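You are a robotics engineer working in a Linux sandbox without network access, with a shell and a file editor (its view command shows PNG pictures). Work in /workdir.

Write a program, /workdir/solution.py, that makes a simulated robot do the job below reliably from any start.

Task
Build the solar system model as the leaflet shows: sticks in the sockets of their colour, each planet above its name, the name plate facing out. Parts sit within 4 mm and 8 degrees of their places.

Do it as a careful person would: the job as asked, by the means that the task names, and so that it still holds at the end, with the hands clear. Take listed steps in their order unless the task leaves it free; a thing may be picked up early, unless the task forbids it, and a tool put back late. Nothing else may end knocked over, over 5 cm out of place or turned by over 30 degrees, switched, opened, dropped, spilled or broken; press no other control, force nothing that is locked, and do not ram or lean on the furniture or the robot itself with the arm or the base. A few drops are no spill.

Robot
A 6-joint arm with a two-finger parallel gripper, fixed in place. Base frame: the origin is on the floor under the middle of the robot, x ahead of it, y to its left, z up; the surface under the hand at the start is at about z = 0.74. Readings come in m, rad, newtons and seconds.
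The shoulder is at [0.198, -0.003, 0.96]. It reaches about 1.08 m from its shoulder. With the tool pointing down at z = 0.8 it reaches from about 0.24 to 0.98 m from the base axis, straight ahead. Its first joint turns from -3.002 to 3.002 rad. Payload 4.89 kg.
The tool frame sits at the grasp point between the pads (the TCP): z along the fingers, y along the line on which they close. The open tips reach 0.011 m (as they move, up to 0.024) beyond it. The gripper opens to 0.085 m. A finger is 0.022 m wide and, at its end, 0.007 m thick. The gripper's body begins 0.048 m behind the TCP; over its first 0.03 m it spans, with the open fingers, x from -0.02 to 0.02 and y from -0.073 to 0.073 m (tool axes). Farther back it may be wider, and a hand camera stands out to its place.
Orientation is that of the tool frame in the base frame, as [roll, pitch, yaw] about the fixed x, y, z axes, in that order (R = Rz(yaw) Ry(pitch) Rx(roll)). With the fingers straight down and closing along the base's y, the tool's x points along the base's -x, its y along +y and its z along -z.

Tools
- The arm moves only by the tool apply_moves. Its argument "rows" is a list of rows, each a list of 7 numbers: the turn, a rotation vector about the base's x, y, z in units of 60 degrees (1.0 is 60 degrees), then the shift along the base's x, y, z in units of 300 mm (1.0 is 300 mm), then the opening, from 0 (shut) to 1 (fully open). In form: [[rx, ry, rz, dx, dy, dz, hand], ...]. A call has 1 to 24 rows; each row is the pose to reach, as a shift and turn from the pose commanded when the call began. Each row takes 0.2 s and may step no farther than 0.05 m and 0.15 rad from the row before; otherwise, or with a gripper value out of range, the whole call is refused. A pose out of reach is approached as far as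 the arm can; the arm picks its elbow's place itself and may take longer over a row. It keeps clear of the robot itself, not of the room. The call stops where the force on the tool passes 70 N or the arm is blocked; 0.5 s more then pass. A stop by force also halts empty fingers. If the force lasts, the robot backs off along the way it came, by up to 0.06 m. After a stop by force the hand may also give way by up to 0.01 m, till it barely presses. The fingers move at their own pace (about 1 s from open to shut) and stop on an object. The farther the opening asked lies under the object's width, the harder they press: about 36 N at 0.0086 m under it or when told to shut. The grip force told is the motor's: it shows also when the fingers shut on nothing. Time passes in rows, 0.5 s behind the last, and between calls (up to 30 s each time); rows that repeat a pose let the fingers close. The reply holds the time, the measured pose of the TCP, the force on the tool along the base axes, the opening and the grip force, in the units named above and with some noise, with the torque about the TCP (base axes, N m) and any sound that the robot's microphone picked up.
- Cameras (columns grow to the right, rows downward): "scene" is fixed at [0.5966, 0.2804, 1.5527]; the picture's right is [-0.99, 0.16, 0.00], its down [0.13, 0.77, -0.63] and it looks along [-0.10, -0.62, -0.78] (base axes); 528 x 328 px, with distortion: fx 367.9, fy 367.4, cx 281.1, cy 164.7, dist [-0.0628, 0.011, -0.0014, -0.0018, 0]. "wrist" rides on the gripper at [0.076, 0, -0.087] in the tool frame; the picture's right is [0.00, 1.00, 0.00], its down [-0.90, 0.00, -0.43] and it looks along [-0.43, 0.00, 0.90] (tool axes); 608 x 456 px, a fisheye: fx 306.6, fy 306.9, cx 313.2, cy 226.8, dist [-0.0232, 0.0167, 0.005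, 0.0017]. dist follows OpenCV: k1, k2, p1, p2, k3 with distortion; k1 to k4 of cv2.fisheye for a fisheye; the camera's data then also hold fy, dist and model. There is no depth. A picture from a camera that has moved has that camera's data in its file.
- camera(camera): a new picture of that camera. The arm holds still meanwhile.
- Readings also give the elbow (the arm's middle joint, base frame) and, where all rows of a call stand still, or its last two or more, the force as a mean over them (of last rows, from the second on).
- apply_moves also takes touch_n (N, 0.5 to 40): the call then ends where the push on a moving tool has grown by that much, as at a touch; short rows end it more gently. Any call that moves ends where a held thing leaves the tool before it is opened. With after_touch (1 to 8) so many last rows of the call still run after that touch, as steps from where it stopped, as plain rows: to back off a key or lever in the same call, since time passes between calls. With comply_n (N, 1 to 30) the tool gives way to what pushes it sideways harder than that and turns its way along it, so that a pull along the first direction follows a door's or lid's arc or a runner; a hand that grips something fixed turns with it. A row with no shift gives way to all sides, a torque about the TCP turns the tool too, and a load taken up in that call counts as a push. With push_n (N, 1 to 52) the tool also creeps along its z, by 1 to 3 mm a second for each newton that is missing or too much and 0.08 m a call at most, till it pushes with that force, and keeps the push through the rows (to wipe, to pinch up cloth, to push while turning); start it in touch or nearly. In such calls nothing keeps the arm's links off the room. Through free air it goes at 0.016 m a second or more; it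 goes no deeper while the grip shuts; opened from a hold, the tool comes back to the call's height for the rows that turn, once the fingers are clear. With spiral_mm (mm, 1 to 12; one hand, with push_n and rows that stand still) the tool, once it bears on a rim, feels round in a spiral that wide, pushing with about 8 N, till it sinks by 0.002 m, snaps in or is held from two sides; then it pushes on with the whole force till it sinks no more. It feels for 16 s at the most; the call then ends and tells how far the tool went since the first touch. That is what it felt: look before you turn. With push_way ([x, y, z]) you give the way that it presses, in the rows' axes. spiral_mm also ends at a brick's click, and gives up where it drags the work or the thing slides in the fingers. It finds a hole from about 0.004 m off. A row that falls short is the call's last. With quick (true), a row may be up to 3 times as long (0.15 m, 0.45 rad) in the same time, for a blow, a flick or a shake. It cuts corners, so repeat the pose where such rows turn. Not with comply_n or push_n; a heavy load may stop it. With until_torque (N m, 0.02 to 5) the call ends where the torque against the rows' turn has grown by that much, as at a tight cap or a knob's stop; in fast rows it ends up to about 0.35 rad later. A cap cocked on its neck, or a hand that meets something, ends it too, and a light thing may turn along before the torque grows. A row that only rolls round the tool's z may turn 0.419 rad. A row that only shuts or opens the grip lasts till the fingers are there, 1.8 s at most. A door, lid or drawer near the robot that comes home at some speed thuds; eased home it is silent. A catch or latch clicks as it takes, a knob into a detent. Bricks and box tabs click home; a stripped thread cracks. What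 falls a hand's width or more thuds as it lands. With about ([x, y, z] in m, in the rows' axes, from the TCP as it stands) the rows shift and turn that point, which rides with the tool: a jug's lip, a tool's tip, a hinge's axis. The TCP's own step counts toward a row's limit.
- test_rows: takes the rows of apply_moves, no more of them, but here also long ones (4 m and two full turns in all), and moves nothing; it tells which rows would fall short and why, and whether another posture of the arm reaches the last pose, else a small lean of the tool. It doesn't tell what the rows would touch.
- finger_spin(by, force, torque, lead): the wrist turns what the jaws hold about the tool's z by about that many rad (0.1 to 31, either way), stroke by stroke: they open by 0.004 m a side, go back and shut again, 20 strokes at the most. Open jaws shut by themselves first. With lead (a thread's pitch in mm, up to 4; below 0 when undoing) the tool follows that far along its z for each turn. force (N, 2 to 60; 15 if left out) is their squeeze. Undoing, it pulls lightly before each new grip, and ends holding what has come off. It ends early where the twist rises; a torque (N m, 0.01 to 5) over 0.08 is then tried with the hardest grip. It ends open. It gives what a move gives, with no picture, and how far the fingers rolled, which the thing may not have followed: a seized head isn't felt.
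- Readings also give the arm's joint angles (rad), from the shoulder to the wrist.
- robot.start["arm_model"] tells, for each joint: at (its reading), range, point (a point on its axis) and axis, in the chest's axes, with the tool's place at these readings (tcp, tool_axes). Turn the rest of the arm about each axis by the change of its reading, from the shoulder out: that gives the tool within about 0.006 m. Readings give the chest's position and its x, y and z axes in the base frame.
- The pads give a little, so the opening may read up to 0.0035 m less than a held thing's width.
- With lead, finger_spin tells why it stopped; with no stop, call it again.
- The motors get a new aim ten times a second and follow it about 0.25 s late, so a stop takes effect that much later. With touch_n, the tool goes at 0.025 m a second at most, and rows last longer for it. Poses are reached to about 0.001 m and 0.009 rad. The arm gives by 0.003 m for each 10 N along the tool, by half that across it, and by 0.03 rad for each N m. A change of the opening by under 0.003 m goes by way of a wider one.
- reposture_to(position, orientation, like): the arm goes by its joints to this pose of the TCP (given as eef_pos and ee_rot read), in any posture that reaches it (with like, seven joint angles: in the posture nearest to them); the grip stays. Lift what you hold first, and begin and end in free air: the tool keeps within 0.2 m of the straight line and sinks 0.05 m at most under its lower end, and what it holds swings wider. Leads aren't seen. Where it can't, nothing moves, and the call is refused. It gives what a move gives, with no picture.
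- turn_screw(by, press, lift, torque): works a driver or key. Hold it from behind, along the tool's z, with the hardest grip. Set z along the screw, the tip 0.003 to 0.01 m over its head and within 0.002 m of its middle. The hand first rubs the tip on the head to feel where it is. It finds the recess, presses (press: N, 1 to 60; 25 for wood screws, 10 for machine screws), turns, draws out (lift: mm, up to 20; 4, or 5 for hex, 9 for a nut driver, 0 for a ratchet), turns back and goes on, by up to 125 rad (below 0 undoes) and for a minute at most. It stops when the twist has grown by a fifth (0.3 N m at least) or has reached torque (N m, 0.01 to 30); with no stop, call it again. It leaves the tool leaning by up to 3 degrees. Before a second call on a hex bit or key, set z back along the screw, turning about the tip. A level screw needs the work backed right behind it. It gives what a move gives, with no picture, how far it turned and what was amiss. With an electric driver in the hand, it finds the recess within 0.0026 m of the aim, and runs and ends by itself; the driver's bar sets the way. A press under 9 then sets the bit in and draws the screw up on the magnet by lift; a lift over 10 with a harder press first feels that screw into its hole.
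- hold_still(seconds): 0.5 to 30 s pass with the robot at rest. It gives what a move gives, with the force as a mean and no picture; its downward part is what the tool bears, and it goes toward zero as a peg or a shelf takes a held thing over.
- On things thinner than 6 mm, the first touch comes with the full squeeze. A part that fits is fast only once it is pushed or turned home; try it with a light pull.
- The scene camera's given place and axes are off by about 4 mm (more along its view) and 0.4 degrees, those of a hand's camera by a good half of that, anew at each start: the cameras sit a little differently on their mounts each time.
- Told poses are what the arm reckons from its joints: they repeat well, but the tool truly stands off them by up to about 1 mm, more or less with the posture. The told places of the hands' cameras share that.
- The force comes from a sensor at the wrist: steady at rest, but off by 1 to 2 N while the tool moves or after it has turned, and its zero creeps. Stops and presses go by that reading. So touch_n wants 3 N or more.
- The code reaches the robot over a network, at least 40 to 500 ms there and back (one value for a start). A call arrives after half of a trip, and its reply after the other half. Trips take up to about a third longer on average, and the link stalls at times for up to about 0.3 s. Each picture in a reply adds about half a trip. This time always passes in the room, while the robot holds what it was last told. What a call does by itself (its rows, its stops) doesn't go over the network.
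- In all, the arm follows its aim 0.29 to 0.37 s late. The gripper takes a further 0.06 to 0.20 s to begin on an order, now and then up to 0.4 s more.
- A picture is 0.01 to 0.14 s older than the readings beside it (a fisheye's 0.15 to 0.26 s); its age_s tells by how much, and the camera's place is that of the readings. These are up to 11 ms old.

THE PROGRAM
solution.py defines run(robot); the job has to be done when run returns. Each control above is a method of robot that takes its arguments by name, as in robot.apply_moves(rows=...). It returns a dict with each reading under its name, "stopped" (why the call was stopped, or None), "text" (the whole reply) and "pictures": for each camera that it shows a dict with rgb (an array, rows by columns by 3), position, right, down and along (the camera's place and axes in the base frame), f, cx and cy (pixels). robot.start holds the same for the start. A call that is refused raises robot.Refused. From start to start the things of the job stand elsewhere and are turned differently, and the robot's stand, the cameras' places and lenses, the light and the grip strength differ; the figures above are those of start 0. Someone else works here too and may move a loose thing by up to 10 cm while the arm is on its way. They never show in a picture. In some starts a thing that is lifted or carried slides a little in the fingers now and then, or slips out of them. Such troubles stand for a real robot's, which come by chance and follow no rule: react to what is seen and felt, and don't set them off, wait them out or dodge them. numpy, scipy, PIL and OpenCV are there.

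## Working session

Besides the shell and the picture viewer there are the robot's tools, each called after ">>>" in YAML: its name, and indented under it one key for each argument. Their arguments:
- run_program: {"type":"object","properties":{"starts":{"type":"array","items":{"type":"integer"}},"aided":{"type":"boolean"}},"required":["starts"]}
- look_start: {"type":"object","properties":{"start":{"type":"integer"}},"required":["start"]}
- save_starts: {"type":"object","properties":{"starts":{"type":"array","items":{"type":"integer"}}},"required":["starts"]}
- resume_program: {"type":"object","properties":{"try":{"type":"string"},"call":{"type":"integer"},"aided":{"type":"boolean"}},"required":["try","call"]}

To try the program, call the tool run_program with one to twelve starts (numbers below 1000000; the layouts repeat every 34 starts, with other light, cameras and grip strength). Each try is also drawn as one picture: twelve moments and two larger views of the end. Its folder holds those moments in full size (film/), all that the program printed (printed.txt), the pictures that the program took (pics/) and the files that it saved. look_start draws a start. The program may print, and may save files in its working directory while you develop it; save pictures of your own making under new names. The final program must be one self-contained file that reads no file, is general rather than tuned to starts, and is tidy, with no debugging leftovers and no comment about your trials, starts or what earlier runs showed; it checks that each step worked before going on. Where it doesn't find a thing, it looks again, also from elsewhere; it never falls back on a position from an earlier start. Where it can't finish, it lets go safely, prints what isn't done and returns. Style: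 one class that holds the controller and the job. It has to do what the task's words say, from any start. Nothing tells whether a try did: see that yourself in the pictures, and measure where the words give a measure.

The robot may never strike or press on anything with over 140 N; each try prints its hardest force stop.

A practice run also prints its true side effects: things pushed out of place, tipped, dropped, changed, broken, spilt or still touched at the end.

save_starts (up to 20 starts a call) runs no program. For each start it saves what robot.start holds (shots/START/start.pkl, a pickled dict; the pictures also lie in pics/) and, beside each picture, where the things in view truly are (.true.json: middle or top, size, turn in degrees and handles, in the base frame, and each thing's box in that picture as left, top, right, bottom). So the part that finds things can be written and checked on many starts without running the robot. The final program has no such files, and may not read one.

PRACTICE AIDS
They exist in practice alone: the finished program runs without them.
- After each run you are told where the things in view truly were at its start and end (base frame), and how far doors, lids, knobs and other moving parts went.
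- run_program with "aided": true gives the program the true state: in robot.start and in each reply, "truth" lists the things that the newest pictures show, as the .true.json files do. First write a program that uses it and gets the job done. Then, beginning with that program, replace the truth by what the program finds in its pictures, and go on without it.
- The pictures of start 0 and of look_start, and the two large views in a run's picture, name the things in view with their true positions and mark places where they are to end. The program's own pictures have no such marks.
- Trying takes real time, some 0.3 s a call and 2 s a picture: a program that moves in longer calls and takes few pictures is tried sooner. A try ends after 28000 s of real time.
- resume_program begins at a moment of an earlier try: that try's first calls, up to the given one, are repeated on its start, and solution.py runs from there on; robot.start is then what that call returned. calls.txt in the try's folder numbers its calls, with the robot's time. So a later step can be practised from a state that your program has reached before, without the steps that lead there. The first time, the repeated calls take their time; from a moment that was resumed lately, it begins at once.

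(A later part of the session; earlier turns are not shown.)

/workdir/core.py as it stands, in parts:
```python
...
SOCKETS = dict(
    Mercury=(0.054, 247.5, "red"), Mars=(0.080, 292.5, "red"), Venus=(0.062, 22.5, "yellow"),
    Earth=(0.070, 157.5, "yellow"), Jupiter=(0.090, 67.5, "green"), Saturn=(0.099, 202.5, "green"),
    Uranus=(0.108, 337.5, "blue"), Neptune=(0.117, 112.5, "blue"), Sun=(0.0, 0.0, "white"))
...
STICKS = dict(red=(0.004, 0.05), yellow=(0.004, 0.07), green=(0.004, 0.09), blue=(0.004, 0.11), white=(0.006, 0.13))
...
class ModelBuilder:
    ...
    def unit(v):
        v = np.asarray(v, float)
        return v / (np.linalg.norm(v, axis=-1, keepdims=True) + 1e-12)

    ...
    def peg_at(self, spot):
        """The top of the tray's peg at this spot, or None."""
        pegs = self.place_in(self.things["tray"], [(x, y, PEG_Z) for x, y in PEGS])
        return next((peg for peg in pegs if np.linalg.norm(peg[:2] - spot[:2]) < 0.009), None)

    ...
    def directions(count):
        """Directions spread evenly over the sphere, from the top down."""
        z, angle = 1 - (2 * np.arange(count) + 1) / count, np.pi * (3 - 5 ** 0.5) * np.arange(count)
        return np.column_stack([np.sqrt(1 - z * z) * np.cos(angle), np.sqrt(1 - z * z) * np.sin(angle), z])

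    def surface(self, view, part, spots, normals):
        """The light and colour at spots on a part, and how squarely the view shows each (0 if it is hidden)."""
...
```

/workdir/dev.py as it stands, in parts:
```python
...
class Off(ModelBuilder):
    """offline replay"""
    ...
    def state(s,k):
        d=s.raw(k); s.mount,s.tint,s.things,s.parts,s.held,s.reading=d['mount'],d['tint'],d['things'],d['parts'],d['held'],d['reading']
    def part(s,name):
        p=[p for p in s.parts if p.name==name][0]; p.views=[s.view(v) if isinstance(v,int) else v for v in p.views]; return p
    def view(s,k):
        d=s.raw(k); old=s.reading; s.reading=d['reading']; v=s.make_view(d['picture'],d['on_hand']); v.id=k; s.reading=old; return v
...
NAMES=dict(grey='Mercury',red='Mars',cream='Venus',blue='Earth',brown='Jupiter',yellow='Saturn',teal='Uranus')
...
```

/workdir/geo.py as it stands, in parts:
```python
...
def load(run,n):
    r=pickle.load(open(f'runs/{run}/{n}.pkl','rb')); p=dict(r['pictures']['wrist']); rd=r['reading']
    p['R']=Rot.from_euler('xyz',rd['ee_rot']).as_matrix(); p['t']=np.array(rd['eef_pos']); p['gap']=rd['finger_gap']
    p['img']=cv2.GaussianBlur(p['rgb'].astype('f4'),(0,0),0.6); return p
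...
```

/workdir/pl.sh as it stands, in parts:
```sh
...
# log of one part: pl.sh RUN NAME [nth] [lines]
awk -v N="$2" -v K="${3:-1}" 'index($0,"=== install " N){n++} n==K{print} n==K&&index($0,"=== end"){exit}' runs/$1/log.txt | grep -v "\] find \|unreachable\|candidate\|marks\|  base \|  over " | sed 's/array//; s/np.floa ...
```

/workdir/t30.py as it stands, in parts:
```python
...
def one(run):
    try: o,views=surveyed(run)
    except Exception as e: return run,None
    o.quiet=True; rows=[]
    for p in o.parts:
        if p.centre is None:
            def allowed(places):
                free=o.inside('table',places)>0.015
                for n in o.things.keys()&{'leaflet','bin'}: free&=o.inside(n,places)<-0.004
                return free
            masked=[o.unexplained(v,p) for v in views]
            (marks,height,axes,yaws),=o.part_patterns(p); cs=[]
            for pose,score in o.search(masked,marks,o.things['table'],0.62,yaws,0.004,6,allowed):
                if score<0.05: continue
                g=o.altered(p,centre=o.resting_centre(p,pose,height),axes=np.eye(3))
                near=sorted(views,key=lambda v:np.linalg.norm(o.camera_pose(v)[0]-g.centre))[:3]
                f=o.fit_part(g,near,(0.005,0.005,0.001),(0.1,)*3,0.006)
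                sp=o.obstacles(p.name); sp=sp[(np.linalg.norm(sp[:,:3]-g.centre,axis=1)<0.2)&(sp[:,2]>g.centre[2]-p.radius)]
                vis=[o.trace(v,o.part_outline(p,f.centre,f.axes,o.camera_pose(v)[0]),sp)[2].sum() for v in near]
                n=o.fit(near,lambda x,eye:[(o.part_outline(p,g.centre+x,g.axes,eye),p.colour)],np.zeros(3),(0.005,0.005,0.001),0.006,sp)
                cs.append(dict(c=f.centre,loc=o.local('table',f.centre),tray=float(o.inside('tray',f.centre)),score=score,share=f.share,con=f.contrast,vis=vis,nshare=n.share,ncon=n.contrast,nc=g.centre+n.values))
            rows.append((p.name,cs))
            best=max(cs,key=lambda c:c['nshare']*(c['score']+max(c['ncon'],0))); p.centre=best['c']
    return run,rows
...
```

```bash
cd /workdir && sed -i 's/o.part_outline(p,f.centre,f.axes,o.camera_pose(v)\[0\])/o.part_outline(f,f.centre,f.axes,o.camera_pose(v)[0])/; s/o.part_outline(p,g.centre+x/o.part_outline(g,g.centre+x/' t30.py && time python3 t30.py $(ls runs | awk '$0>="012"') && cat > t31.py <<'E'
from dev import *
import json,glob
R=pickle.load(open('cands.pkl','rb'))
def truth(layout):
    out={}
    for f in glob.glob(f'/workdir/shots/{layout}/pics/*.true.json'):
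        for x in json.load(open(f))['things']:
            if 'planet' in x['name']: out[NAMES.get(x['name'].split()[0])]=np.array(x['centre'])
    return out
for run,rows in R:
    if not rows: continue
    T=truth(int(run.split('start')[1])%34)
    for name,cs in rows:
        if name!='Mercury': continue
        print(run,T.get(name))
        for c in cs[:5]:
            ok=name in T and np.linalg.norm(T[name]-c['c'])<0.01
            m=c['share']*(c['score']+max(c['con'],0)); n=c['nshare']*(c['score']+max(c['ncon'],0))
            if ok or m>0.2: print('   ','*' if ok else ' ',c['loc'][:2].round(2),'tray %.2f score %.2f snap %.2f %.2f m %.2f | no %.2f %.2f m %.2f'%(c['tray'],c['score'],c['share'],c['con'],m,c['nshare'],c['ncon'],n),np.array(c['vis']).round())
E
python3 t31.py | cut -c1-150
```

```text
012_start10 [ 0.173 -0.605  0.758]
    * [ 0.36 -0.3 ] tray 0.05 score 0.67 snap 0.78 0.66 m 1.03 | no 0.75 0.66 m 1.00 [ 0. 48. 28.]
      [0.17 0.04] tray -0.09 score 0.29 snap 0.47 0.36 m 0.30 | no 0.47 0.36 m 0.30 [ 0. 25.  0.]
      [0.47 0.37] tray -0.42 score 0.25 snap 0.56 0.28 m 0.29 | no 0.63 0.27 m 0.33 [24.  0.  0.]
012_start11 [ 0.485 -0.725  0.75 ]
    * [0.27 0.  ] tray -0.06 score 0.67 snap 0.79 0.67 m 1.06 | no 0.79 0.67 m 1.06 [48. 48. 48.]
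      [0.47 0.37] tray -0.42 score 0.30 snap 0.85 0.13 m 0.36 | no 0.73 0.11 m 0.30 [26.  0.  0.]
      [0.5  0.37] tray -0.42 score 0.29 snap 0.54 0.31 m 0.32 | no 0.62 0.29 m 0.35 [27.  0.  0.]
012_start19 [ 0.461 -0.216  0.758]
    * [ 0.31 -0.19] tray 0.10 score 0.62 snap 0.78 0.48 m 0.86 | no 0.76 0.49 m 0.85 [48. 48.  0.]
      [-0.21  0.11] tray -0.38 score 0.27 snap 0.38 0.35 m 0.24 | no 0.32 0.35 m 0.20 [24.  0.  0.]
012_start24 [ 0.268 -0.633  0.75 ]
      [0.13 0.05] tray -0.10 score 0.33 snap 0.64 0.21 m 0.34 | no 0.58 0.21 m 0.31 [ 0. 31.  0.]
    * [ 0.46 -0.06] tray -0.04 score 0.32 snap 0.80 0.28 m 0.48 | no 0.78 0.28 m 0.47 [48. 48. 48.]
012_start26 [ 0.187 -0.595  0.758]
    * [ 0.39 -0.25] tray 0.03 score 0.54 snap 0.74 0.42 m 0.71 | no 0.71 0.42 m 0.69 [48.  0. 43.]
      [0.13 0.02] tray -0.07 score 0.27 snap 0.36 0.30 m 0.20 | no 0.30 0.38 m 0.20 [ 7. 31.  0.]
      [0.29 0.4 ] tray -0.45 score 0.17 snap 0.57 0.38 m 0.31 | no 0.53 0.38 m 0.29 [ 0. 48.  0.]
012_start28 [ 0.3   -0.281  0.758]
    * [ 0.24 -0.34] tray 0.01 score 0.74 snap 0.80 0.74 m 1.18 | no 0.78 0.73 m 1.14 [48. 48.  0.]
      [ 0.12 -0.01] tray -0.05 score 0.27 snap 0.52 0.24 m 0.26 | no 0.54 0.24 m 0.27 [ 6.  0. 37.]
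012_start4 [ 0.35  -0.489  0.758]
    * [ 0.3  -0.16] tray 0.11 score 0.68 snap 0.71 0.58 m 0.90 | no 0.72 0.58 m 0.91 [48. 13. 48.]
      [0.09 0.  ] tray -0.09 score 0.24 snap 0.45 0.32 m 0.25 | no 0.48 0.35 m 0.28 [17.  0. 31.]
012_start6 [ 0.33  -0.728  0.75 ]
    * [ 0.43 -0.1 ] tray -0.02 score 0.73 snap 0.76 0.71 m 1.10 | no 0.74 0.72 m 1.07 [48. 48. 48.]
      [0.16 0.04] tray -0.09 score 0.28 snap 0.62 0.39 m 0.42 | no 0.58 0.40 m 0.39 [ 0. 26.  0.]
012_start8 [ 0.417 -0.487  0.75 ]
    * [ 0.15 -0.21] tray -0.03 score 0.38 snap 0.51 0.39 m 0.39 | no 0.53 0.39 m 0.41 [48.  0. 48.]
      [0.17 0.06] tray -0.11 score 0.18 snap 0.48 0.44 m 0.30 | no 0.30 0.44 m 0.19 [ 0. 25.  0.]
      [-0.24  0.04] tray -0.41 score 0.15 snap 0.55 0.46 m 0.34 | no 0.54 0.46 m 0.33 [48.  1. 25.]
012_start9 [ 0.359 -0.611  0.75 ]
    * [ 0.43 -0.11] tray -0.01 score 0.72 snap 0.83 0.74 m 1.21 | no 0.85 0.74 m 1.23 [48. 48. 48.]
      [-0.21  0.18] tray -0.38 score 0.28 snap 0.48 0.44 m 0.35 | no 0.42 0.44 m 0.31 [34. 16.  0.]
      [-0.21  0.11] tray -0.39 score 0.21 snap 0.35 0.51 m 0.25 | no 0.35 0.52 m 0.25 [20.  0.  0.]
      [0.19 0.05] tray -0.10 score 0.19 snap 0.65 0.42 m 0.40 | no 0.55 0.40 m 0.32 [ 0. 31. 22.]
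013_start10 [ 0.173 -0.605  0.758]
    * [ 0.36 -0.3 ] tray 0.05 score 0.68 snap 0.78 0.67 m 1.05 | no 0.74 0.67 m 1.00 [ 0. 48. 32.]
      [0.51 0.37] tray -0.41 score 0.33 snap 0.83 0.37 m 0.58 | no 0.73 0.36 m 0.51 [24.  0.  0.]
      [0.17 0.04] tray -0.09 score 0.29 snap 0.47 0.38 m 0.32 | no 0.45 0.38 m 0.30 [ 0. 25.  0.]
      [0.48 0.37] tray -0.42 score 0.23 snap 0.46 0.30 m 0.25 | no 0.62 0.22 m 0.28 [28.  0.  0.]
013_start24 [ 0.268 -0.633  0.75 ]
    * [ 0.46 -0.06] tray -0.04 score 0.31 snap 0.82 0.25 m 0.46 | no 0.81 0.25 m 0.45 [48. 48. 48.]
013_start26 [ 0.187 -0.595  0.758]
    * [ 0.39 -0.25] tray 0.03 score 0.52 snap 0.49 0.37 m 0.44 | no 0.61 0.37 m 0.55 [48.  0. 43.]
      [0.13 0.02] tray -0.07 score 0.27 snap 0.47 0.39 m 0.31 | no 0.32 0.36 m 0.20 [ 0. 28.  0.]
      [0.32 0.39] tray -0.44 score 0.23 snap 0.46 0.32 m 0.25 | no 0.50 0.29 m 0.26 [ 0. 48.  0.]
      [0.28 0.4 ] tray -0.45 score 0.17 snap 0.56 0.37 m 0.30 | no 0.57 0.36 m 0.30 [ 0. 48.  0.]
013_start28 [ 0.3   -0.281  0.758]
    * [ 0.24 -0.34] tray 0.01 score 0.72 snap 0.71 0.72 m 1.02 | no 0.72 0.73 m 1.04 [48. 48.  0.]
      [ 0.12 -0.02] tray -0.05 score 0.22 snap 0.56 0.27 m 0.27 | no 0.54 0.27 m 0.26 [ 8.  0. 31.]
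      [0.32 0.39] tray -0.45 score 0.18 snap 0.42 0.35 m 0.22 | no 0.51 0.35 m 0.27 [ 0. 40.  0.]
      [0.29 0.39] tray -0.45 score 0.16 snap 0.55 0.23 m 0.21 | no 0.56 0.25 m 0.23 [ 0. 48.  0.]
013_start4 [ 0.35  -0.489  0.758]
    * [ 0.3  -0.16] tray 0.11 score 0.67 snap 0.77 0.62 m 1.00 | no 0.74 0.63 m 0.96 [48. 19. 48.]
      [0.08 0.  ] tray -0.09 score 0.24 snap 0.54 0.39 m 0.34 | no 0.45 0.34 m 0.26 [ 9.  0. 28.]
      [-0.2   0.05] tray -0.37 score 0.15 snap 0.46 0.35 m 0.23 | no 0.39 0.18 m 0.13 [32. 29. 22.]
      [0.32 0.39] tray -0.45 score 0.14 snap 0.43 0.32 m 0.20 | no 0.40 0.23 m 0.15 [ 0. 48.  0.]
013_start6 [ 0.33  -0.728  0.75 ]
    * [ 0.43 -0.1 ] tray -0.02 score 0.70 snap 0.77 0.68 m 1.06 | no 0.78 0.68 m 1.08 [48. 48. 48.]
      [0.16 0.05] tray -0.10 score 0.31 snap 0.59 0.32 m 0.37 | no 0.55 0.32 m 0.35 [ 0. 28.  0.]
013_start9 [ 0.359 -0.611  0.75 ]
    * [ 0.42 -0.11] tray -0.01 score 0.74 snap 0.75 0.73 m 1.09 | no 0.75 0.73 m 1.10 [48. 48. 48.]
      [-0.22  0.11] tray -0.39 score 0.24 snap 0.56 0.38 m 0.35 | no 0.52 0.45 m 0.36 [26.  0.  0.]
      [-0.21  0.14] tray -0.38 score 0.20 snap 0.41 0.36 m 0.23 | no 0.32 0.36 m 0.18 [27.  0.  0.]
      [0.19 0.05] tray -0.09 score 0.18 snap 0.54 0.38 m 0.30 | no 0.29 -0.14 m 0.05 [ 0. 29. 21.]
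014_start24 [ 0.268 -0.633  0.75 ]
    * [ 0.46 -0.06] tray -0.04 score 0.38 snap 0.78 0.37 m 0.58 | no 0.78 0.37 m 0.58 [48. 48. 48.]
014_start4 [ 0.35  -0.489  0.758]
    * [ 0.3  -0.16] tray 0.11 score 0.66 snap 0.55 0.57 m 0.67 | no 0.47 0.58 m 0.58 [48. 10. 48.]
      [0.08 0.01] tray -0.09 score 0.16 snap 0.47 0.38 m 0.26 | no 0.44 0.30 m 0.20 [11.  0. 31.]
      [0.31 0.4 ] tray -0.45 score 0.13 snap 0.56 0.31 m 0.25 | no 0.40 0.30 m 0.17 [ 0. 48.  0.]
      [-0.2   0.05] tray -0.37 score 0.12 snap 0.53 0.39 m 0.27 | no 0.51 0.40 m 0.27 [31. 31. 22.]
017_start15 [ 0.5  -0.42  0.75]
    * [ 0.15 -0.15] tray -0.03 score 0.36 snap 0.73 0.26 m 0.45 | no 0.73 0.25 m 0.45 [48. 48.  0.]
      [0.19 0.03] tray -0.08 score 0.26 snap 0.57 0.43 m 0.39 | no 0.43 0.40 m 0.28 [ 0. 30. 24.]
017_start4 [ 0.35  -0.489  0.758]
    * [ 0.3  -0.16] tray 0.11 score 0.65 snap 0.58 0.59 m 0.72 | no 0.57 0.58 m 0.71 [48. 14. 48.]
      [0.08 0.  ] tray -0.09 score 0.15 snap 0.48 0.37 m 0.25 | no 0.45 0.26 m 0.18 [11.  0. 30.]
      [-0.01  0.  ] tray -0.18 score 0.13 snap 0.47 0.30 m 0.21 | no 0.47 0.30 m 0.21 [20. 27. 24.]
      [0.32 0.39] tray -0.45 score 0.13 snap 0.43 0.35 m 0.20 | no 0.43 0.35 m 0.20 [ 0. 48.  0.]
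018_start1 [ 0.106 -0.604  0.75 ]
    * [ 0.45 -0.29] tray -0.04 score 0.61 snap 0.81 0.67 m 1.04 | no 0.79 0.67 m 1.01 [48.  0. 48.]
      [0.18 0.04] tray -0.09 score 0.20 snap 0.51 0.38 m 0.30 | no 0.41 0.42 m 0.26 [ 0. 26. 25.]
      [0.42 0.34] tray -0.38 score 0.18 snap 0.48 0.45 m 0.30 | no 0.46 0.45 m 0.29 [15. 12.  0.]
018_start3 [ 0.368 -0.46   0.758]
    * [ 0.26 -0.12] tray 0.07 score 0.63 snap 0.69 0.54 m 0.81 | no 0.63 0.56 m 0.75 [48. 48. 48.]
      [0.09 0.02] tray -0.08 score 0.27 snap 0.68 0.41 m 0.46 | no 0.66 0.40 m 0.44 [ 3. 23.  0.]
      [-0.27  0.02] tray -0.44 score 0.18 snap 0.53 0.33 m 0.27 | no 0.54 0.34 m 0.28 [48. 48. 32.]
019_start41 [ 0.459 -0.076  0.758]
    * [ 0.23 -0.19] tray 0.05 score 0.72 snap 0.74 0.63 m 0.99 | no 0.76 0.62 m 1.01 [48. 48. 48.]
      [0.11 0.02] tray -0.07 score 0.23 snap 0.66 0.29 m 0.34 | no 0.59 0.32 m 0.32 [ 9.  0. 27.]
      [0.32 0.39] tray -0.44 score 0.19 snap 0.52 0.24 m 0.22 | no 0.46 0.29 m 0.22 [ 0. 48.  0.]
019_start46 [ 0.341 -0.564  0.758]
    * [ 0.3  -0.16] tray 0.11 score 0.65 snap 0.71 0.57 m 0.86 | no 0.65 0.57 m 0.79 [27. 48. 48.]
      [0.13 0.03] tray -0.08 score 0.16 snap 0.54 0.33 m 0.26 | no 0.33 0.06 m 0.07 [ 0. 32.  0.]
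020_start47 [ 0.306 -0.647  0.75 ]
    * [ 0.44 -0.13] tray -0.03 score 0.71 snap 0.92 0.78 m 1.37 | no 0.92 0.78 m 1.37 [48. 48. 48.]
      [0.18 0.07] tray -0.12 score 0.24 snap 0.47 0.34 m 0.27 | no 0.26 0.42 m 0.17 [ 0. 31.  0.]
021_start12 [ 0.341 -0.564  0.758]
    * [ 0.31 -0.16] tray 0.11 score 0.59 snap 0.62 0.43 m 0.63 | no 0.55 0.43 m 0.56 [32. 48. 48.]
      [-0.48  0.27] tray -0.66 score 0.45 snap 0.56 0.28 m 0.41 | no 0.45 0.14 m 0.26 [ 0.  0. 48.]
      [-0.52  0.31] tray -0.69 score 0.34 snap 0.41 0.46 m 0.33 | no 0.42 0.44 m 0.33 [ 0.  0. 48.]
      [-0.54  0.33] tray -0.72 score 0.25 snap 0.46 0.52 m 0.36 | no 0.45 0.52 m 0.35 [ 0.  0. 48.]
021_start50 [ 0.297 -0.437  0.758]
    * [ 0.35 -0.23] tray 0.07 score 0.67 snap 0.64 0.79 m 0.93 | no 0.62 0.77 m 0.89 [48.  0. 18.]
      [0.09 0.03] tray -0.08 score 0.16 snap 0.42 0.31 m 0.20 | no 0.28 -0.02 m 0.05 [ 7.  0. 25.]
022_start44 [ 0.173 -0.605  0.758]
    * [ 0.35 -0.3 ] tray 0.05 score 0.68 snap 0.66 0.65 m 0.88 | no 0.63 0.64 m 0.83 [ 0. 48. 35.]
      [0.17 0.03] tray -0.08 score 0.23 snap 0.61 0.42 m 0.40 | no 0.51 0.04 m 0.14 [ 0. 23.  0.]
022_start58 [ 0.268 -0.633  0.75 ]
    * [ 0.46 -0.06] tray -0.05 score 0.40 snap 0.83 0.39 m 0.65 | no 0.82 0.39 m 0.64 [48. 48. 48.]
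      [0.13 0.05] tray -0.10 score 0.26 snap 0.47 0.27 m 0.25 | no 0.45 0.28 m 0.24 [ 9. 33.  0.]
023_start107 [ 0.503 -0.303  0.75 ]
    * [ 0.45 -0.14] tray -0.04 score 0.33 snap 0.79 0.28 m 0.48 | no 0.80 0.29 m 0.50 [48. 48. 48.]
      [0.39 0.3 ] tray -0.35 score 0.18 snap 0.47 0.55 m 0.35 | no 0.42 0.43 m 0.25 [10.  0.  0.]
      [0.47 0.3 ] tray -0.35 score 0.15 snap 0.62 0.63 m 0.48 | no 0.58 0.30 m 0.26 [16.  0.  0.]
023_start110 [ 0.417 -0.487  0.75 ]
    * [ 0.15 -0.21] tray -0.03 score 0.36 snap 0.76 0.39 m 0.57 | no 0.74 0.39 m 0.55 [48.  0. 48.]
      [0.17 0.06] tray -0.11 score 0.15 snap 0.42 0.34 m 0.20 | no 0.47 0.04 m 0.09 [ 0. 22.  0.]
023_start117 [ 0.5  -0.42  0.75]
    * [ 0.15 -0.15] tray -0.03 score 0.31 snap 0.65 0.37 m 0.44 | no 0.66 0.37 m 0.45 [48. 48. 14.]
      [0.18 0.04] tray -0.09 score 0.23 snap 0.50 0.39 m 0.31 | no 0.41 0.41 m 0.26 [ 0. 28. 21.]
023_start58 [ 0.268 -0.633  0.75 ]
    * [ 0.46 -0.06] tray -0.05 score 0.41 snap 0.72 0.38 m 0.57 | no 0.71 0.38 m 0.56 [48. 48. 48.]
024_start104 [ 0.782 -0.566  0.75 ]
    * [ 0.46 -0.12] tray -0.05 score 0.69 snap 0.97 0.68 m 1.34 | no 0.97 0.68 m 1.34 [48. 48. 48.]
      [-0.2   0.04] tray -0.37 score 0.40 snap 0.87 0.40 m 0.69 | no 0.87 0.40 m 0.69 [15.  0.  0.]
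      [0.56 0.37] tray -0.42 score 0.27 snap 0.66 0.51 m 0.51 | no 0.61 0.46 m 0.44 [ 9.  0. 24.]
      [0.54 0.37] tray -0.42 score 0.23 snap 0.42 0.39 m 0.26 | no 0.44 0.40 m 0.28 [ 7.  0. 36.]
024_start107 [ 0.503 -0.303  0.75 ]
    * [ 0.45 -0.14] tray -0.04 score 0.31 snap 0.72 0.25 m 0.40 | no 0.73 0.26 m 0.42 [48. 48. 48.]
      [0.54 0.3 ] tray -0.35 score 0.20 snap 0.87 0.66 m 0.75 | no 0.87 0.64 m 0.73 [15.  0.  0.]
      [0.45 0.3 ] tray -0.35 score 0.17 snap 0.80 0.65 m 0.66 | no 0.87 0.65 m 0.72 [15.  0.  0.]
024_start117 [ 0.5  -0.42  0.75]
      [0.18 0.04] tray -0.09 score 0.31 snap 0.51 0.35 m 0.34 | no 0.52 0.35 m 0.34 [ 0. 29. 22.]
    * [ 0.15 -0.15] tray -0.03 score 0.29 snap 0.70 0.26 m 0.39 | no 0.70 0.27 m 0.39 [48. 48.  9.]
024_start122 [ 0.265 -0.024  0.75 ]
    * [ 0.22 -0.38] tray -0.04 score 0.63 snap 0.92 0.69 m 1.21 | no 0.90 0.69 m 1.19 [48.  0.  0.]
      [-0.32  0.08] tray -0.48 score 0.55 snap 0.38 0.30 m 0.33 | no 0.37 0.08 m 0.23 [48.  0. 48.]
      [-0.31  0.03] tray -0.48 score 0.49 snap 0.44 0.21 m 0.30 | no 0.20 0.09 m 0.12 [37.  0.  0.]
      [-0.31  0.23] tray -0.48 score 0.44 snap 0.47 0.09 m 0.25 | no 0.33 0.10 m 0.18 [32. 21.  0.]
      [-0.3   0.19] tray -0.47 score 0.42 snap 0.49 0.06 m 0.23 | no 0.39 0.08 m 0.19 [36. 48.  0.]
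real	2m58.510s
user	5m42.403s
sys	0m7.587s
```

```bash
cd /workdir && grep -h "refit Sun" runs/*/log.txt | wc -l; for r in runs/*; do n=$(grep -c "refit Sun" $r/log.txt 2>/dev/null); [ "${n:-0}" -gt 1 ] && echo $r $n; done; grep "refit Sun\|lost\|set down Sun\|grip Sun\|seat Sun" runs/024_start122/log.txt | sed 's/array//g; s/np.float64//; s/  */ /g' | cut -c1-170
```

```text
111
runs/018_start1 5
runs/018_start3 5
runs/021_start12 23
runs/021_start50 14
runs/023_start107 5
runs/023_start110 5
runs/023_start117 5
runs/023_start58 5
runs/024_start104 5
runs/024_start107 5
runs/024_start117 5
runs/024_start122 29
[272s v32] lost blue stick of Neptune [0.5266 0.2425 0.9502]
[849s v108] refit Sun 1 [ 0.5597 -0.0939 0.7783] [0. 0. 1.] True 0.9167 0.6548
[852s v109] refit Sun 2 [ 0.5597 -0.0936 0.7783] [0. 0. 1.] True 0.8333 0.5295
[856s v109] grip Sun [ 0.5597 -0.0936 0.7803] (([0., 0., 0.]), (0.0)) room 0.0238 gap 0.0680 direct True [ 0. 0. -1.]
[868s v110] lost Sun [0.4966 0.0343 0.8635]
[913s v119] refit Sun 1 [0.5071 0.0687 0.7674] [0. 0. 1.] False 0.9583 0.5043
[916s v120] refit Sun 2 [0.5071 0.0688 0.7671] [0. 0. 1.] False 0.9062 0.3774
[920s v121] refit Sun 3 [0.5072 0.0689 0.7666] [0. 0. 1.] False 0.8681 0.4657
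[931s v122] refit Sun 4 [0.5072 0.0689 0.7667] [0. 0. 1.] False 0.7931 0.4589
[936s v123] refit Sun 5 [0.5072 0.069 0.7667] [0. 0. 1.] False 0.8514 0.4563
[943s v123] grip Sun [0.5072 0.069 0.7687] (([0., 0., 0.]), (2.0943951023931953)) room 0.0131 gap 0.0680 direct True [ 0. 0. -1.]
[956s v124] seat Sun [0.4163 0.2031 0.9006] (([0., 0., 0.]), (2.0943951023931953)) room 0.0213
[1032s v125] seat Sun [0.4168 0.2034 0.901 ] (([-0., 0., 0.]), (2.0943951023931975)) room 0.0213
[1111s v126] set down Sun False [ 0.6689 -0.0236 0.7702] (([0., 0., 0.]), (2.0943951023931953)) 0.0299 [0. 0. 1.]
[1122s v127] refit Sun 1 [ 0.6695 -0.0245 0.7668] [0. 0. 1.] False 0.9583 0.3944
[1125s v128] refit Sun 2 [ 0.6695 -0.0245 0.7666] [0.8534 0.2961 0.429 ] False 0.9167 0.3204
[1139s v129] refit Sun 3 [ 0.6695 -0.0246 0.7666] [0.8534 0.2961 0.429 ] False 0.8889 0.3029
[1148s v130] refit Sun 4 [ 0.6695 -0.0246 0.7667] [0.8534 0.2961 0.429 ] False 0.8177 0.2722
[1152s v131] refit Sun 5 [ 0.6695 -0.0245 0.7666] [0.6563 0.6323 0.4117] False 0.7417 0.2586
[1162s v131] grip Sun [ 0.6697 -0.0242 0.7686] (([-0.1211, 0.1257, 0. ]), (-2.3747561727272375)) room 0.0165 gap 0.0680 direct False [ 0.829 -0. -0.5592]
[1173s v132] lost Sun [ 0.6698 -0.0242 0.8876]
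[1216s v141] refit Sun 1 [ 0.6578 -0.0014 0.7668] [0. 0. 1.] False 0.9583 0.3757
[1219s v142] refit Sun 2 [ 0.6577 -0.0013 0.7667] [0. 0. 1.] False 0.8750 0.2999
[1224s v143] refit Sun 3 [ 0.6576 -0.0015 0.7667] [0. 0. 1.] False 0.8056 0.2813
[1236s v144] refit Sun 4 [ 0.6578 -0.0014 0.7665] [0. 0. 1.] False 0.6823 0.3124
[1242s v145] refit Sun 5 [ 0.6579 -0.0013 0.7665] [0. 0. 1.] False 0.6667 0.2689
[1248s v145] grip Sun [ 0.6579 -0.0013 0.7685] (([0., 0., 0.]), (-0.7853981633974486)) room 0.0119 gap 0.0680 direct True [ 0. 0. -1.]
[1261s v146] seat Sun [0.4169 0.2024 0.9007] (([0., 0., 0.]), (-0.7853981633974485)) room 0.0214
[1336s v147] seat Sun [0.4164 0.2019 0.9008] (([-0., 0., 0.]), (-0.7853981633974509)) room 0.0203
[1415s v148] set down Sun False [ 0.6689 -0.0251 0.77 ] (([0., 0., 0.]), (-0.6981317007977323)) 0.0330 [-0. -0. 1.]
[1426s v149] refit Sun 1 [ 0.6684 -0.0237 0.7667] [0. 0. 1.] False 0.8125 0.2965
[1428s v150] refit Sun 2 [ 0.6685 -0.0239 0.7665] [ 0.1677 -0.9728 -0.1597] True 0.7292 0.2134
[1433s v150] grip Sun [ 0.6685 -0.0239 0.7685] (([0., 0., 0.]), (-0.8764571732696674)) room 0.0304 gap 0.0680 direct False [-0.4695 0. -0.8829]
[1450s v151] set down Sun True [0.5159 0.4781 0.7951] (([-0.3141, -0.3744, 0. ]), (-0.6981317007977319)) 0.0190 [ 0.8298 -0.4936 0.2604]
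[1461s v152] refit Sun 1 [0.5177 0.4778 0.7924] [ 0.3194 -0.911 0.2607] False 0.8958 0.5199
[1465s v153] refit Sun 2 [0.5179 0.4779 0.7924] [ 0.0646 -0.9029 0.425 ] False 0.8750 0.4164
[1468s v154] refit Sun 3 [0.5179 0.4778 0.7924] [ 0.0646 -0.9029 0.425 ] False 0.9097 0.4161
[1474s v155] refit Sun 4 [0.5178 0.4778 0.7925] [ 0.0646 -0.9029 0.425 ] False 0.8698 0.3890
[1479s v156] refit Sun 5 [0.5178 0.4778 0.7924] [ 0.0646 -0.9029 0.425 ] False 0.8167 0.3947
[1485s v156] grip Sun [0.5178 0.4776 0.7944] (([0.087 , 0.0062, 0. ]), (1.6422112715887622)) room 0.0154 gap 0.0680 direct False [ 0.866 -0. -0.5 ]
[1498s v157] set down Sun False [0.4079 0.6572 0.7699] (([-0.9069, -0.5236, 0. ]), (2.0943951023931953)) 0.0344 [ 0.0026 -0. 1. ]
[1510s v158] refit Sun 1 [0.405 0.6541 0.7664] [0. 0. 1.] False 0.9167 0.3596
[1513s v159] refit Sun 2 [0.4048 0.6538 0.7668] [0. 0. 1.] False 0.7708 0.2592
[1517s v160] refit Sun 3 [0.4049 0.6538 0.7666] [0. 0. 1.] False 0.7778 0.2748
[1527s v161] refit Sun 4 [0.4051 0.6539 0.7666] [0. 0. 1.] False 0.6510 0.2636
[1531s v162] refit Sun 5 [0.4052 0.6541 0.7666] [0. 0. 1.] False 0.6667 0.2656
[1536s v162] grip Sun [0.4052 0.6541 0.7686] (([0., 0., 0.]), (0.26179938779914946)) room 0.0217 gap 0.0680 direct True [ 0. 0. -1.]
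[1550s v163] seat Sun [0.4173 0.2029 0.9011] (([0., 0., 0.]), (0.2617993877991494)) room 0.0215
```

```bash
cd /workdir && cat > t32.py <<'E'
from dev import *
import re,sys
def seqs(run,name):
    out=[]
    for l in open(f'runs/{run}/log.txt'):
        m=re.match(r'\[\d+s v(\d+)\]   refit (\w+) (\d) \[(.*?)\] \[(.*?)\] (\w+) (\S+)',l)
        if m and (name is None or m.group(2)==name):
            if int(m.group(3))==1: out.append(dict(ks=[],name=m.group(2)))
            out[-1]['ks'].append(int(m.group(1))); out[-1].update(c=np.array(m.group(4).split(),float),a=np.array(m.group(5).split(),float),sure=m.group(6))
    return out
def feats(o,part,view,poles):
    first=o.unit(np.cross(poles,[0.31,0.9,0.3])); angles=np.arange(8)[:,None]*np.pi/4
    around=np.cos(angles)*first[:,None]+np.sin(angles)*np.cross(poles,first)[:,None]
    bore,poles=STICKS[SOCKETS[part.name][2]][0],poles[:,None]
    wide=min((bore+0.004)/part.radius,0.75); normals=wide*around+np.sqrt(1-wide**2)*poles
    inner=part.centre+part.half*poles+bore*around*np.tile([[0.3],[0.75]],(4,1))
    l,c,f=o.surface(view,part,inner,poles); la,ca,fa=o.surface(view,part,part.centre+part.radius*normals,normals)
    vis=fa>0.2
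    def low(x): return np.sort(np.where(vis,x,9),1)[:,1]
    return dict(w=np.maximum(f.min(1)-0.25,0)*(vis.sum(1)>3),c=c.mean(1),dark=low(la-l.mean(1,keepdims=True)),change=low(np.linalg.norm(ca-c.mean(1,keepdims=True),axis=2)),pale=low(np.linalg.norm(ca,axis=2)-np.linalg.norm(c.mean(1,keepdims=True),axis=2)))
if __name__=='__main__':
  for run in sys.argv[2:]:
    for s in seqs(run,sys.argv[1]):
        o=Off(run); o.state(s['ks'][-1]); p=o.part(s['name']); p.centre=s['c']; poles=o.directions(3000)[:2300]
        if o.peg_at(p.centre) is not None: continue
        print(run,s['ks'],s['a'],s['sure'])
        for k in s['ks']:
            F=feats(o,p,o.view(k),poles); sc=np.where(F['w']>0.02,F['dark']+F['pale'],-9); i=sc.argmax()
            print('   ',k,poles[i].round(2),'w %.2f dark %.2f change %.2f pale %.2f'%(F['w'][i],F['dark'][i],F['change'][i],F['pale'][i]),F['c'][i].round(2))
E
python3 t32.py Sun 024_start122 021_start12 021_start50
```

```text
024_start122 [119, 120, 121, 122, 123] [0. 0. 1.] False
    119 [-0.83 -0.43  0.37] w 0.09 dark -0.01 change 0.41 pale 0.37 [ 0.61 -0.89]
    120 [-0.72 -0.68 -0.16] w 0.10 dark -0.04 change 0.64 pale 0.58 [ 0.52 -0.58]
    121 [0.85 0.52 0.03] w 0.03 dark -0.16 change 0.59 pale 0.54 [ 0.6  -0.86]
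    122 [-0.95  0.29  0.11] w 0.15 dark -0.14 change 0.49 pale 0.28 [ 0.55 -0.77]
    123 [-0.98  0.02 -0.17] w 0.13 dark -0.03 change 0.31 pale 0.25 [ 0.6  -0.83]
024_start122 [127, 128, 129, 130, 131] [0.6563 0.6323 0.4117] False
    127 [-0.73 -0.54  0.42] w 0.04 dark 0.02 change 0.44 pale 0.42 [ 0.54 -0.94]
    128 [ 0.89 -0.17 -0.42] w 0.02 dark -0.01 change 0.40 pale 0.39 [ 0.38 -0.57]
    129 [0.52 0.86 0.02] w 0.15 dark 0.28 change 0.60 pale 0.60 [ 0.27 -0.35]
    130 [-0.72  0.46 -0.52] w 0.04 dark 0.01 change 0.50 pale 0.40 [ 0.52 -0.61]
    131 [-0.71  0.69 -0.12] w 0.03 dark -0.19 change 0.36 pale 0.34 [ 0.52 -0.64]
024_start122 [141, 142, 143, 144, 145] [0. 0. 1.] False
    141 [-0.26 -0.95  0.19] w 0.04 dark -0.12 change 0.42 pale 0.39 [ 0.57 -0.87]
    142 [-0.9  -0.33 -0.27] w 0.08 dark -0.11 change 0.56 pale 0.45 [ 0.47 -0.49]
    143 [ 0.69 -0.53 -0.5 ] w 0.05 dark 0.05 change 0.32 pale 0.30 [ 0.49 -0.57]
    144 [ 0.09  0.99 -0.06] w 0.26 dark 0.40 change 0.26 pale 0.26 [ 0.3  -0.36]
    145 [-0.81  0.29 -0.51] w 0.03 dark -0.02 change 0.41 pale 0.37 [ 0.48 -0.49]
024_start122 [149, 150] [ 0.1677 -0.9728 -0.1597] True
    149 [-0.84  0.5   0.19] w 0.06 dark -0.12 change 0.43 pale 0.36 [ 0.62 -0.76]
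    150 [-0.13  0.99 -0.05] w 0.09 dark 0.38 change 0.38 pale 0.38 [ 0.25 -0.31]
024_start122 [152, 153, 154, 155, 156] [ 0.0646 -0.9029  0.425 ] False
    152 [-0.97  0.18  0.19] w 0.04 dark -0.16 change 0.39 pale 0.36 [ 0.64 -1.13]
    153 [-0.22  0.9  -0.38] w 0.10 dark 0.07 change 1.20 pale 1.18 [ 0.29 -0.32]
    154 [-0.85 -0.   -0.52] w 0.03 dark -0.05 change 0.35 pale 0.29 [ 0.61 -0.9 ]
    155 [ 0.75 -0.14  0.64] w 0.05 dark -0.22 change 0.57 pale 0.55 [ 0.43 -0.55]
    156 [ 0.95  0.16 -0.27] w 0.03 dark -0.03 change 0.36 pale 0.32 [ 0.6  -0.78]
024_start122 [158, 159, 160, 161, 162] [0. 0. 1.] False
    158 [-0.75 -0.4   0.53] w 0.09 dark -0.04 change 0.39 pale 0.39 [ 0.47 -0.88]
    159 [-0.02 -0.92 -0.4 ] w 0.04 dark 0.01 change 0.39 pale 0.35 [ 0.54 -0.62]
    160 [ 0.67 -0.74 -0.04] w 0.03 dark -0.05 change 0.40 pale 0.38 [ 0.56 -0.9 ]
    161 [-0.71  0.5  -0.49] w 0.06 dark 0.01 change 0.42 pale 0.32 [ 0.55 -0.69]
    162 [-0.77 -0.47 -0.42] w 0.07 dark -0.05 change 0.31 pale 0.28 [ 0.5  -0.58]
021_start12 [248, 249, 250] [0. 0. 1.] False
    248 [0.63 0.42 0.66] w 0.02 dark -0.14 change 0.49 pale 0.44 [ 0.51 -0.81]
    249 [ 0.15  0.86 -0.49] w 0.02 dark -0.05 change 0.33 pale 0.31 [ 0.49 -0.58]
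    250 [0.46 0.88 0.13] w 0.04 dark -0.18 change 0.46 pale 0.45 [ 0.43 -0.71]
021_start12 [254, 255, 256, 257, 258] [-0.829   0.358   0.4297] False
    254 [-0.64  0.42  0.64] w 0.11 dark -0.13 change 0.55 pale 0.50 [ 0.6  -0.87]
    255 [-0.22  0.87  0.43] w 0.03 dark -0.16 change 0.47 pale 0.45 [ 0.52 -0.65]
    256 [-0.33  0.81 -0.49] w 0.04 dark -0.01 change 0.32 pale 0.27 [ 0.48 -0.52]
    257 [-0.76 -0.44 -0.48] w 0.03 dark -0.04 change 0.41 pale 0.36 [ 0.48 -0.49]
    258 [ 0.11 -0.85 -0.51] w 0.05 dark -0.06 change 0.30 pale 0.30 [ 0.43 -0.78]
021_start12 [260] [ 0.4238  0.2873 -0.859 ] True
    260 [ 0.57 -0.74  0.34] w 0.04 dark -0.30 change 0.99 pale 0.97 [ 0.3  -0.38]
021_start12 [260, 261] [ 0.8143  0.475  -0.3337] True
    260 [-0.81 -0.47  0.33] w 0.27 dark 0.43 change 0.32 pale 0.32 [ 0.27 -0.35]
    261 [-0.81 -0.47  0.33] w 0.62 dark 0.85 change 0.65 pale 0.64 [ 0.3  -0.38]
021_start12 [263] [ 0.6177  0.1678 -0.7683] True
    263 [ 0.37 -0.82  0.43] w 0.02 dark -0.19 change 0.76 pale 0.74 [ 0.36 -0.44]
021_start12 [263, 264] [ 0.8657  0.3602 -0.3477] True
    263 [-0.9  -0.34  0.29] w 0.25 dark 0.52 change 0.38 pale 0.37 [ 0.27 -0.36]
    264 [-0.9  -0.34  0.29] w 0.63 dark 1.01 change 0.59 pale 0.57 [ 0.29 -0.28]
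021_start12 [266, 267] [ 0.9878  0.1531 -0.0283] True
    266 [-0.98 -0.13  0.12] w 0.03 dark 0.02 change 0.75 pale 0.73 [ 0.33 -0.39]
    267 [-1.   -0.07  0.01] w 0.45 dark 0.73 change 0.25 pale 0.25 [ 0.31 -0.38]
021_start12 [269, 270, 271, 272, 273] [0. 0. 1.] False
    269 [-0.77  0.46  0.45] w 0.03 dark -0.08 change 0.55 pale 0.47 [ 0.51 -0.65]
    270 [-0.61 -0.61 -0.51] w 0.03 dark -0.02 change 0.29 pale 0.28 [ 0.46 -0.55]
    271 [-0.21 -0.97 -0.1 ] w 0.07 dark -0.12 change 0.51 pale 0.44 [ 0.52 -0.8 ]
    272 [-0.03  0.87 -0.48] w 0.05 dark -0.01 change 0.37 pale 0.31 [ 0.43 -0.66]
    273 [-0.5   0.72 -0.48] w 0.07 dark -0.06 change 0.38 pale 0.36 [ 0.45 -0.51]
021_start50 [200, 201, 202, 203, 204] [-0.9398 -0.0027 -0.3417] True
    200 [0.81 0.1  0.58] w 0.07 dark -0.30 change 0.77 pale 0.76 [ 0.43 -0.72]
    201 [-0.3   0.84 -0.45] w 0.06 dark -0.00 change 0.46 pale 0.43 [ 0.45 -0.51]
    202 [-0.94  0.21 -0.28] w 0.05 dark -0.22 change 0.42 pale 0.39 [ 0.45 -0.44]
    203 [ 0.88 -0.06  0.47] w 0.03 dark -0.13 change 1.02 pale 0.99 [ 0.34 -0.42]
    204 [0.94 0.   0.34] w 0.51 dark 0.76 change 0.26 pale 0.26 [ 0.3  -0.41]
021_start50 [206, 207] [-0.9461 -0.3229 -0.0257] True
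    206 [0.93 0.33 0.18] w 0.03 dark -0.07 change 0.51 pale 0.51 [ 0.39 -0.58]
    207 [0.97 0.24 0.  ] w 0.27 dark 0.42 change 0.22 pale 0.22 [ 0.27 -0.33]
021_start50 [209, 210, 211, 212, 213] [0. 0. 1.] False
    209 [-0.69  0.67  0.28] w 0.06 dark -0.07 change 0.25 pale 0.25 [ 0.53 -0.71]
    210 [-0.37  0.82 -0.43] w 0.07 dark -0.02 change 0.38 pale 0.25 [ 0.51 -0.59]
    211 [-0.31  0.95 -0.11] w 0.07 dark -0.20 change 0.54 pale 0.47 [ 0.46 -0.68]
    212 [-0.74 -0.54 -0.4 ] w 0.03 dark -0.09 change 0.41 pale 0.38 [ 0.48 -0.55]
    213 [ 0.63  0.62 -0.46] w 0.03 dark 0.05 change 0.32 pale 0.32 [ 0.47 -0.65]
```

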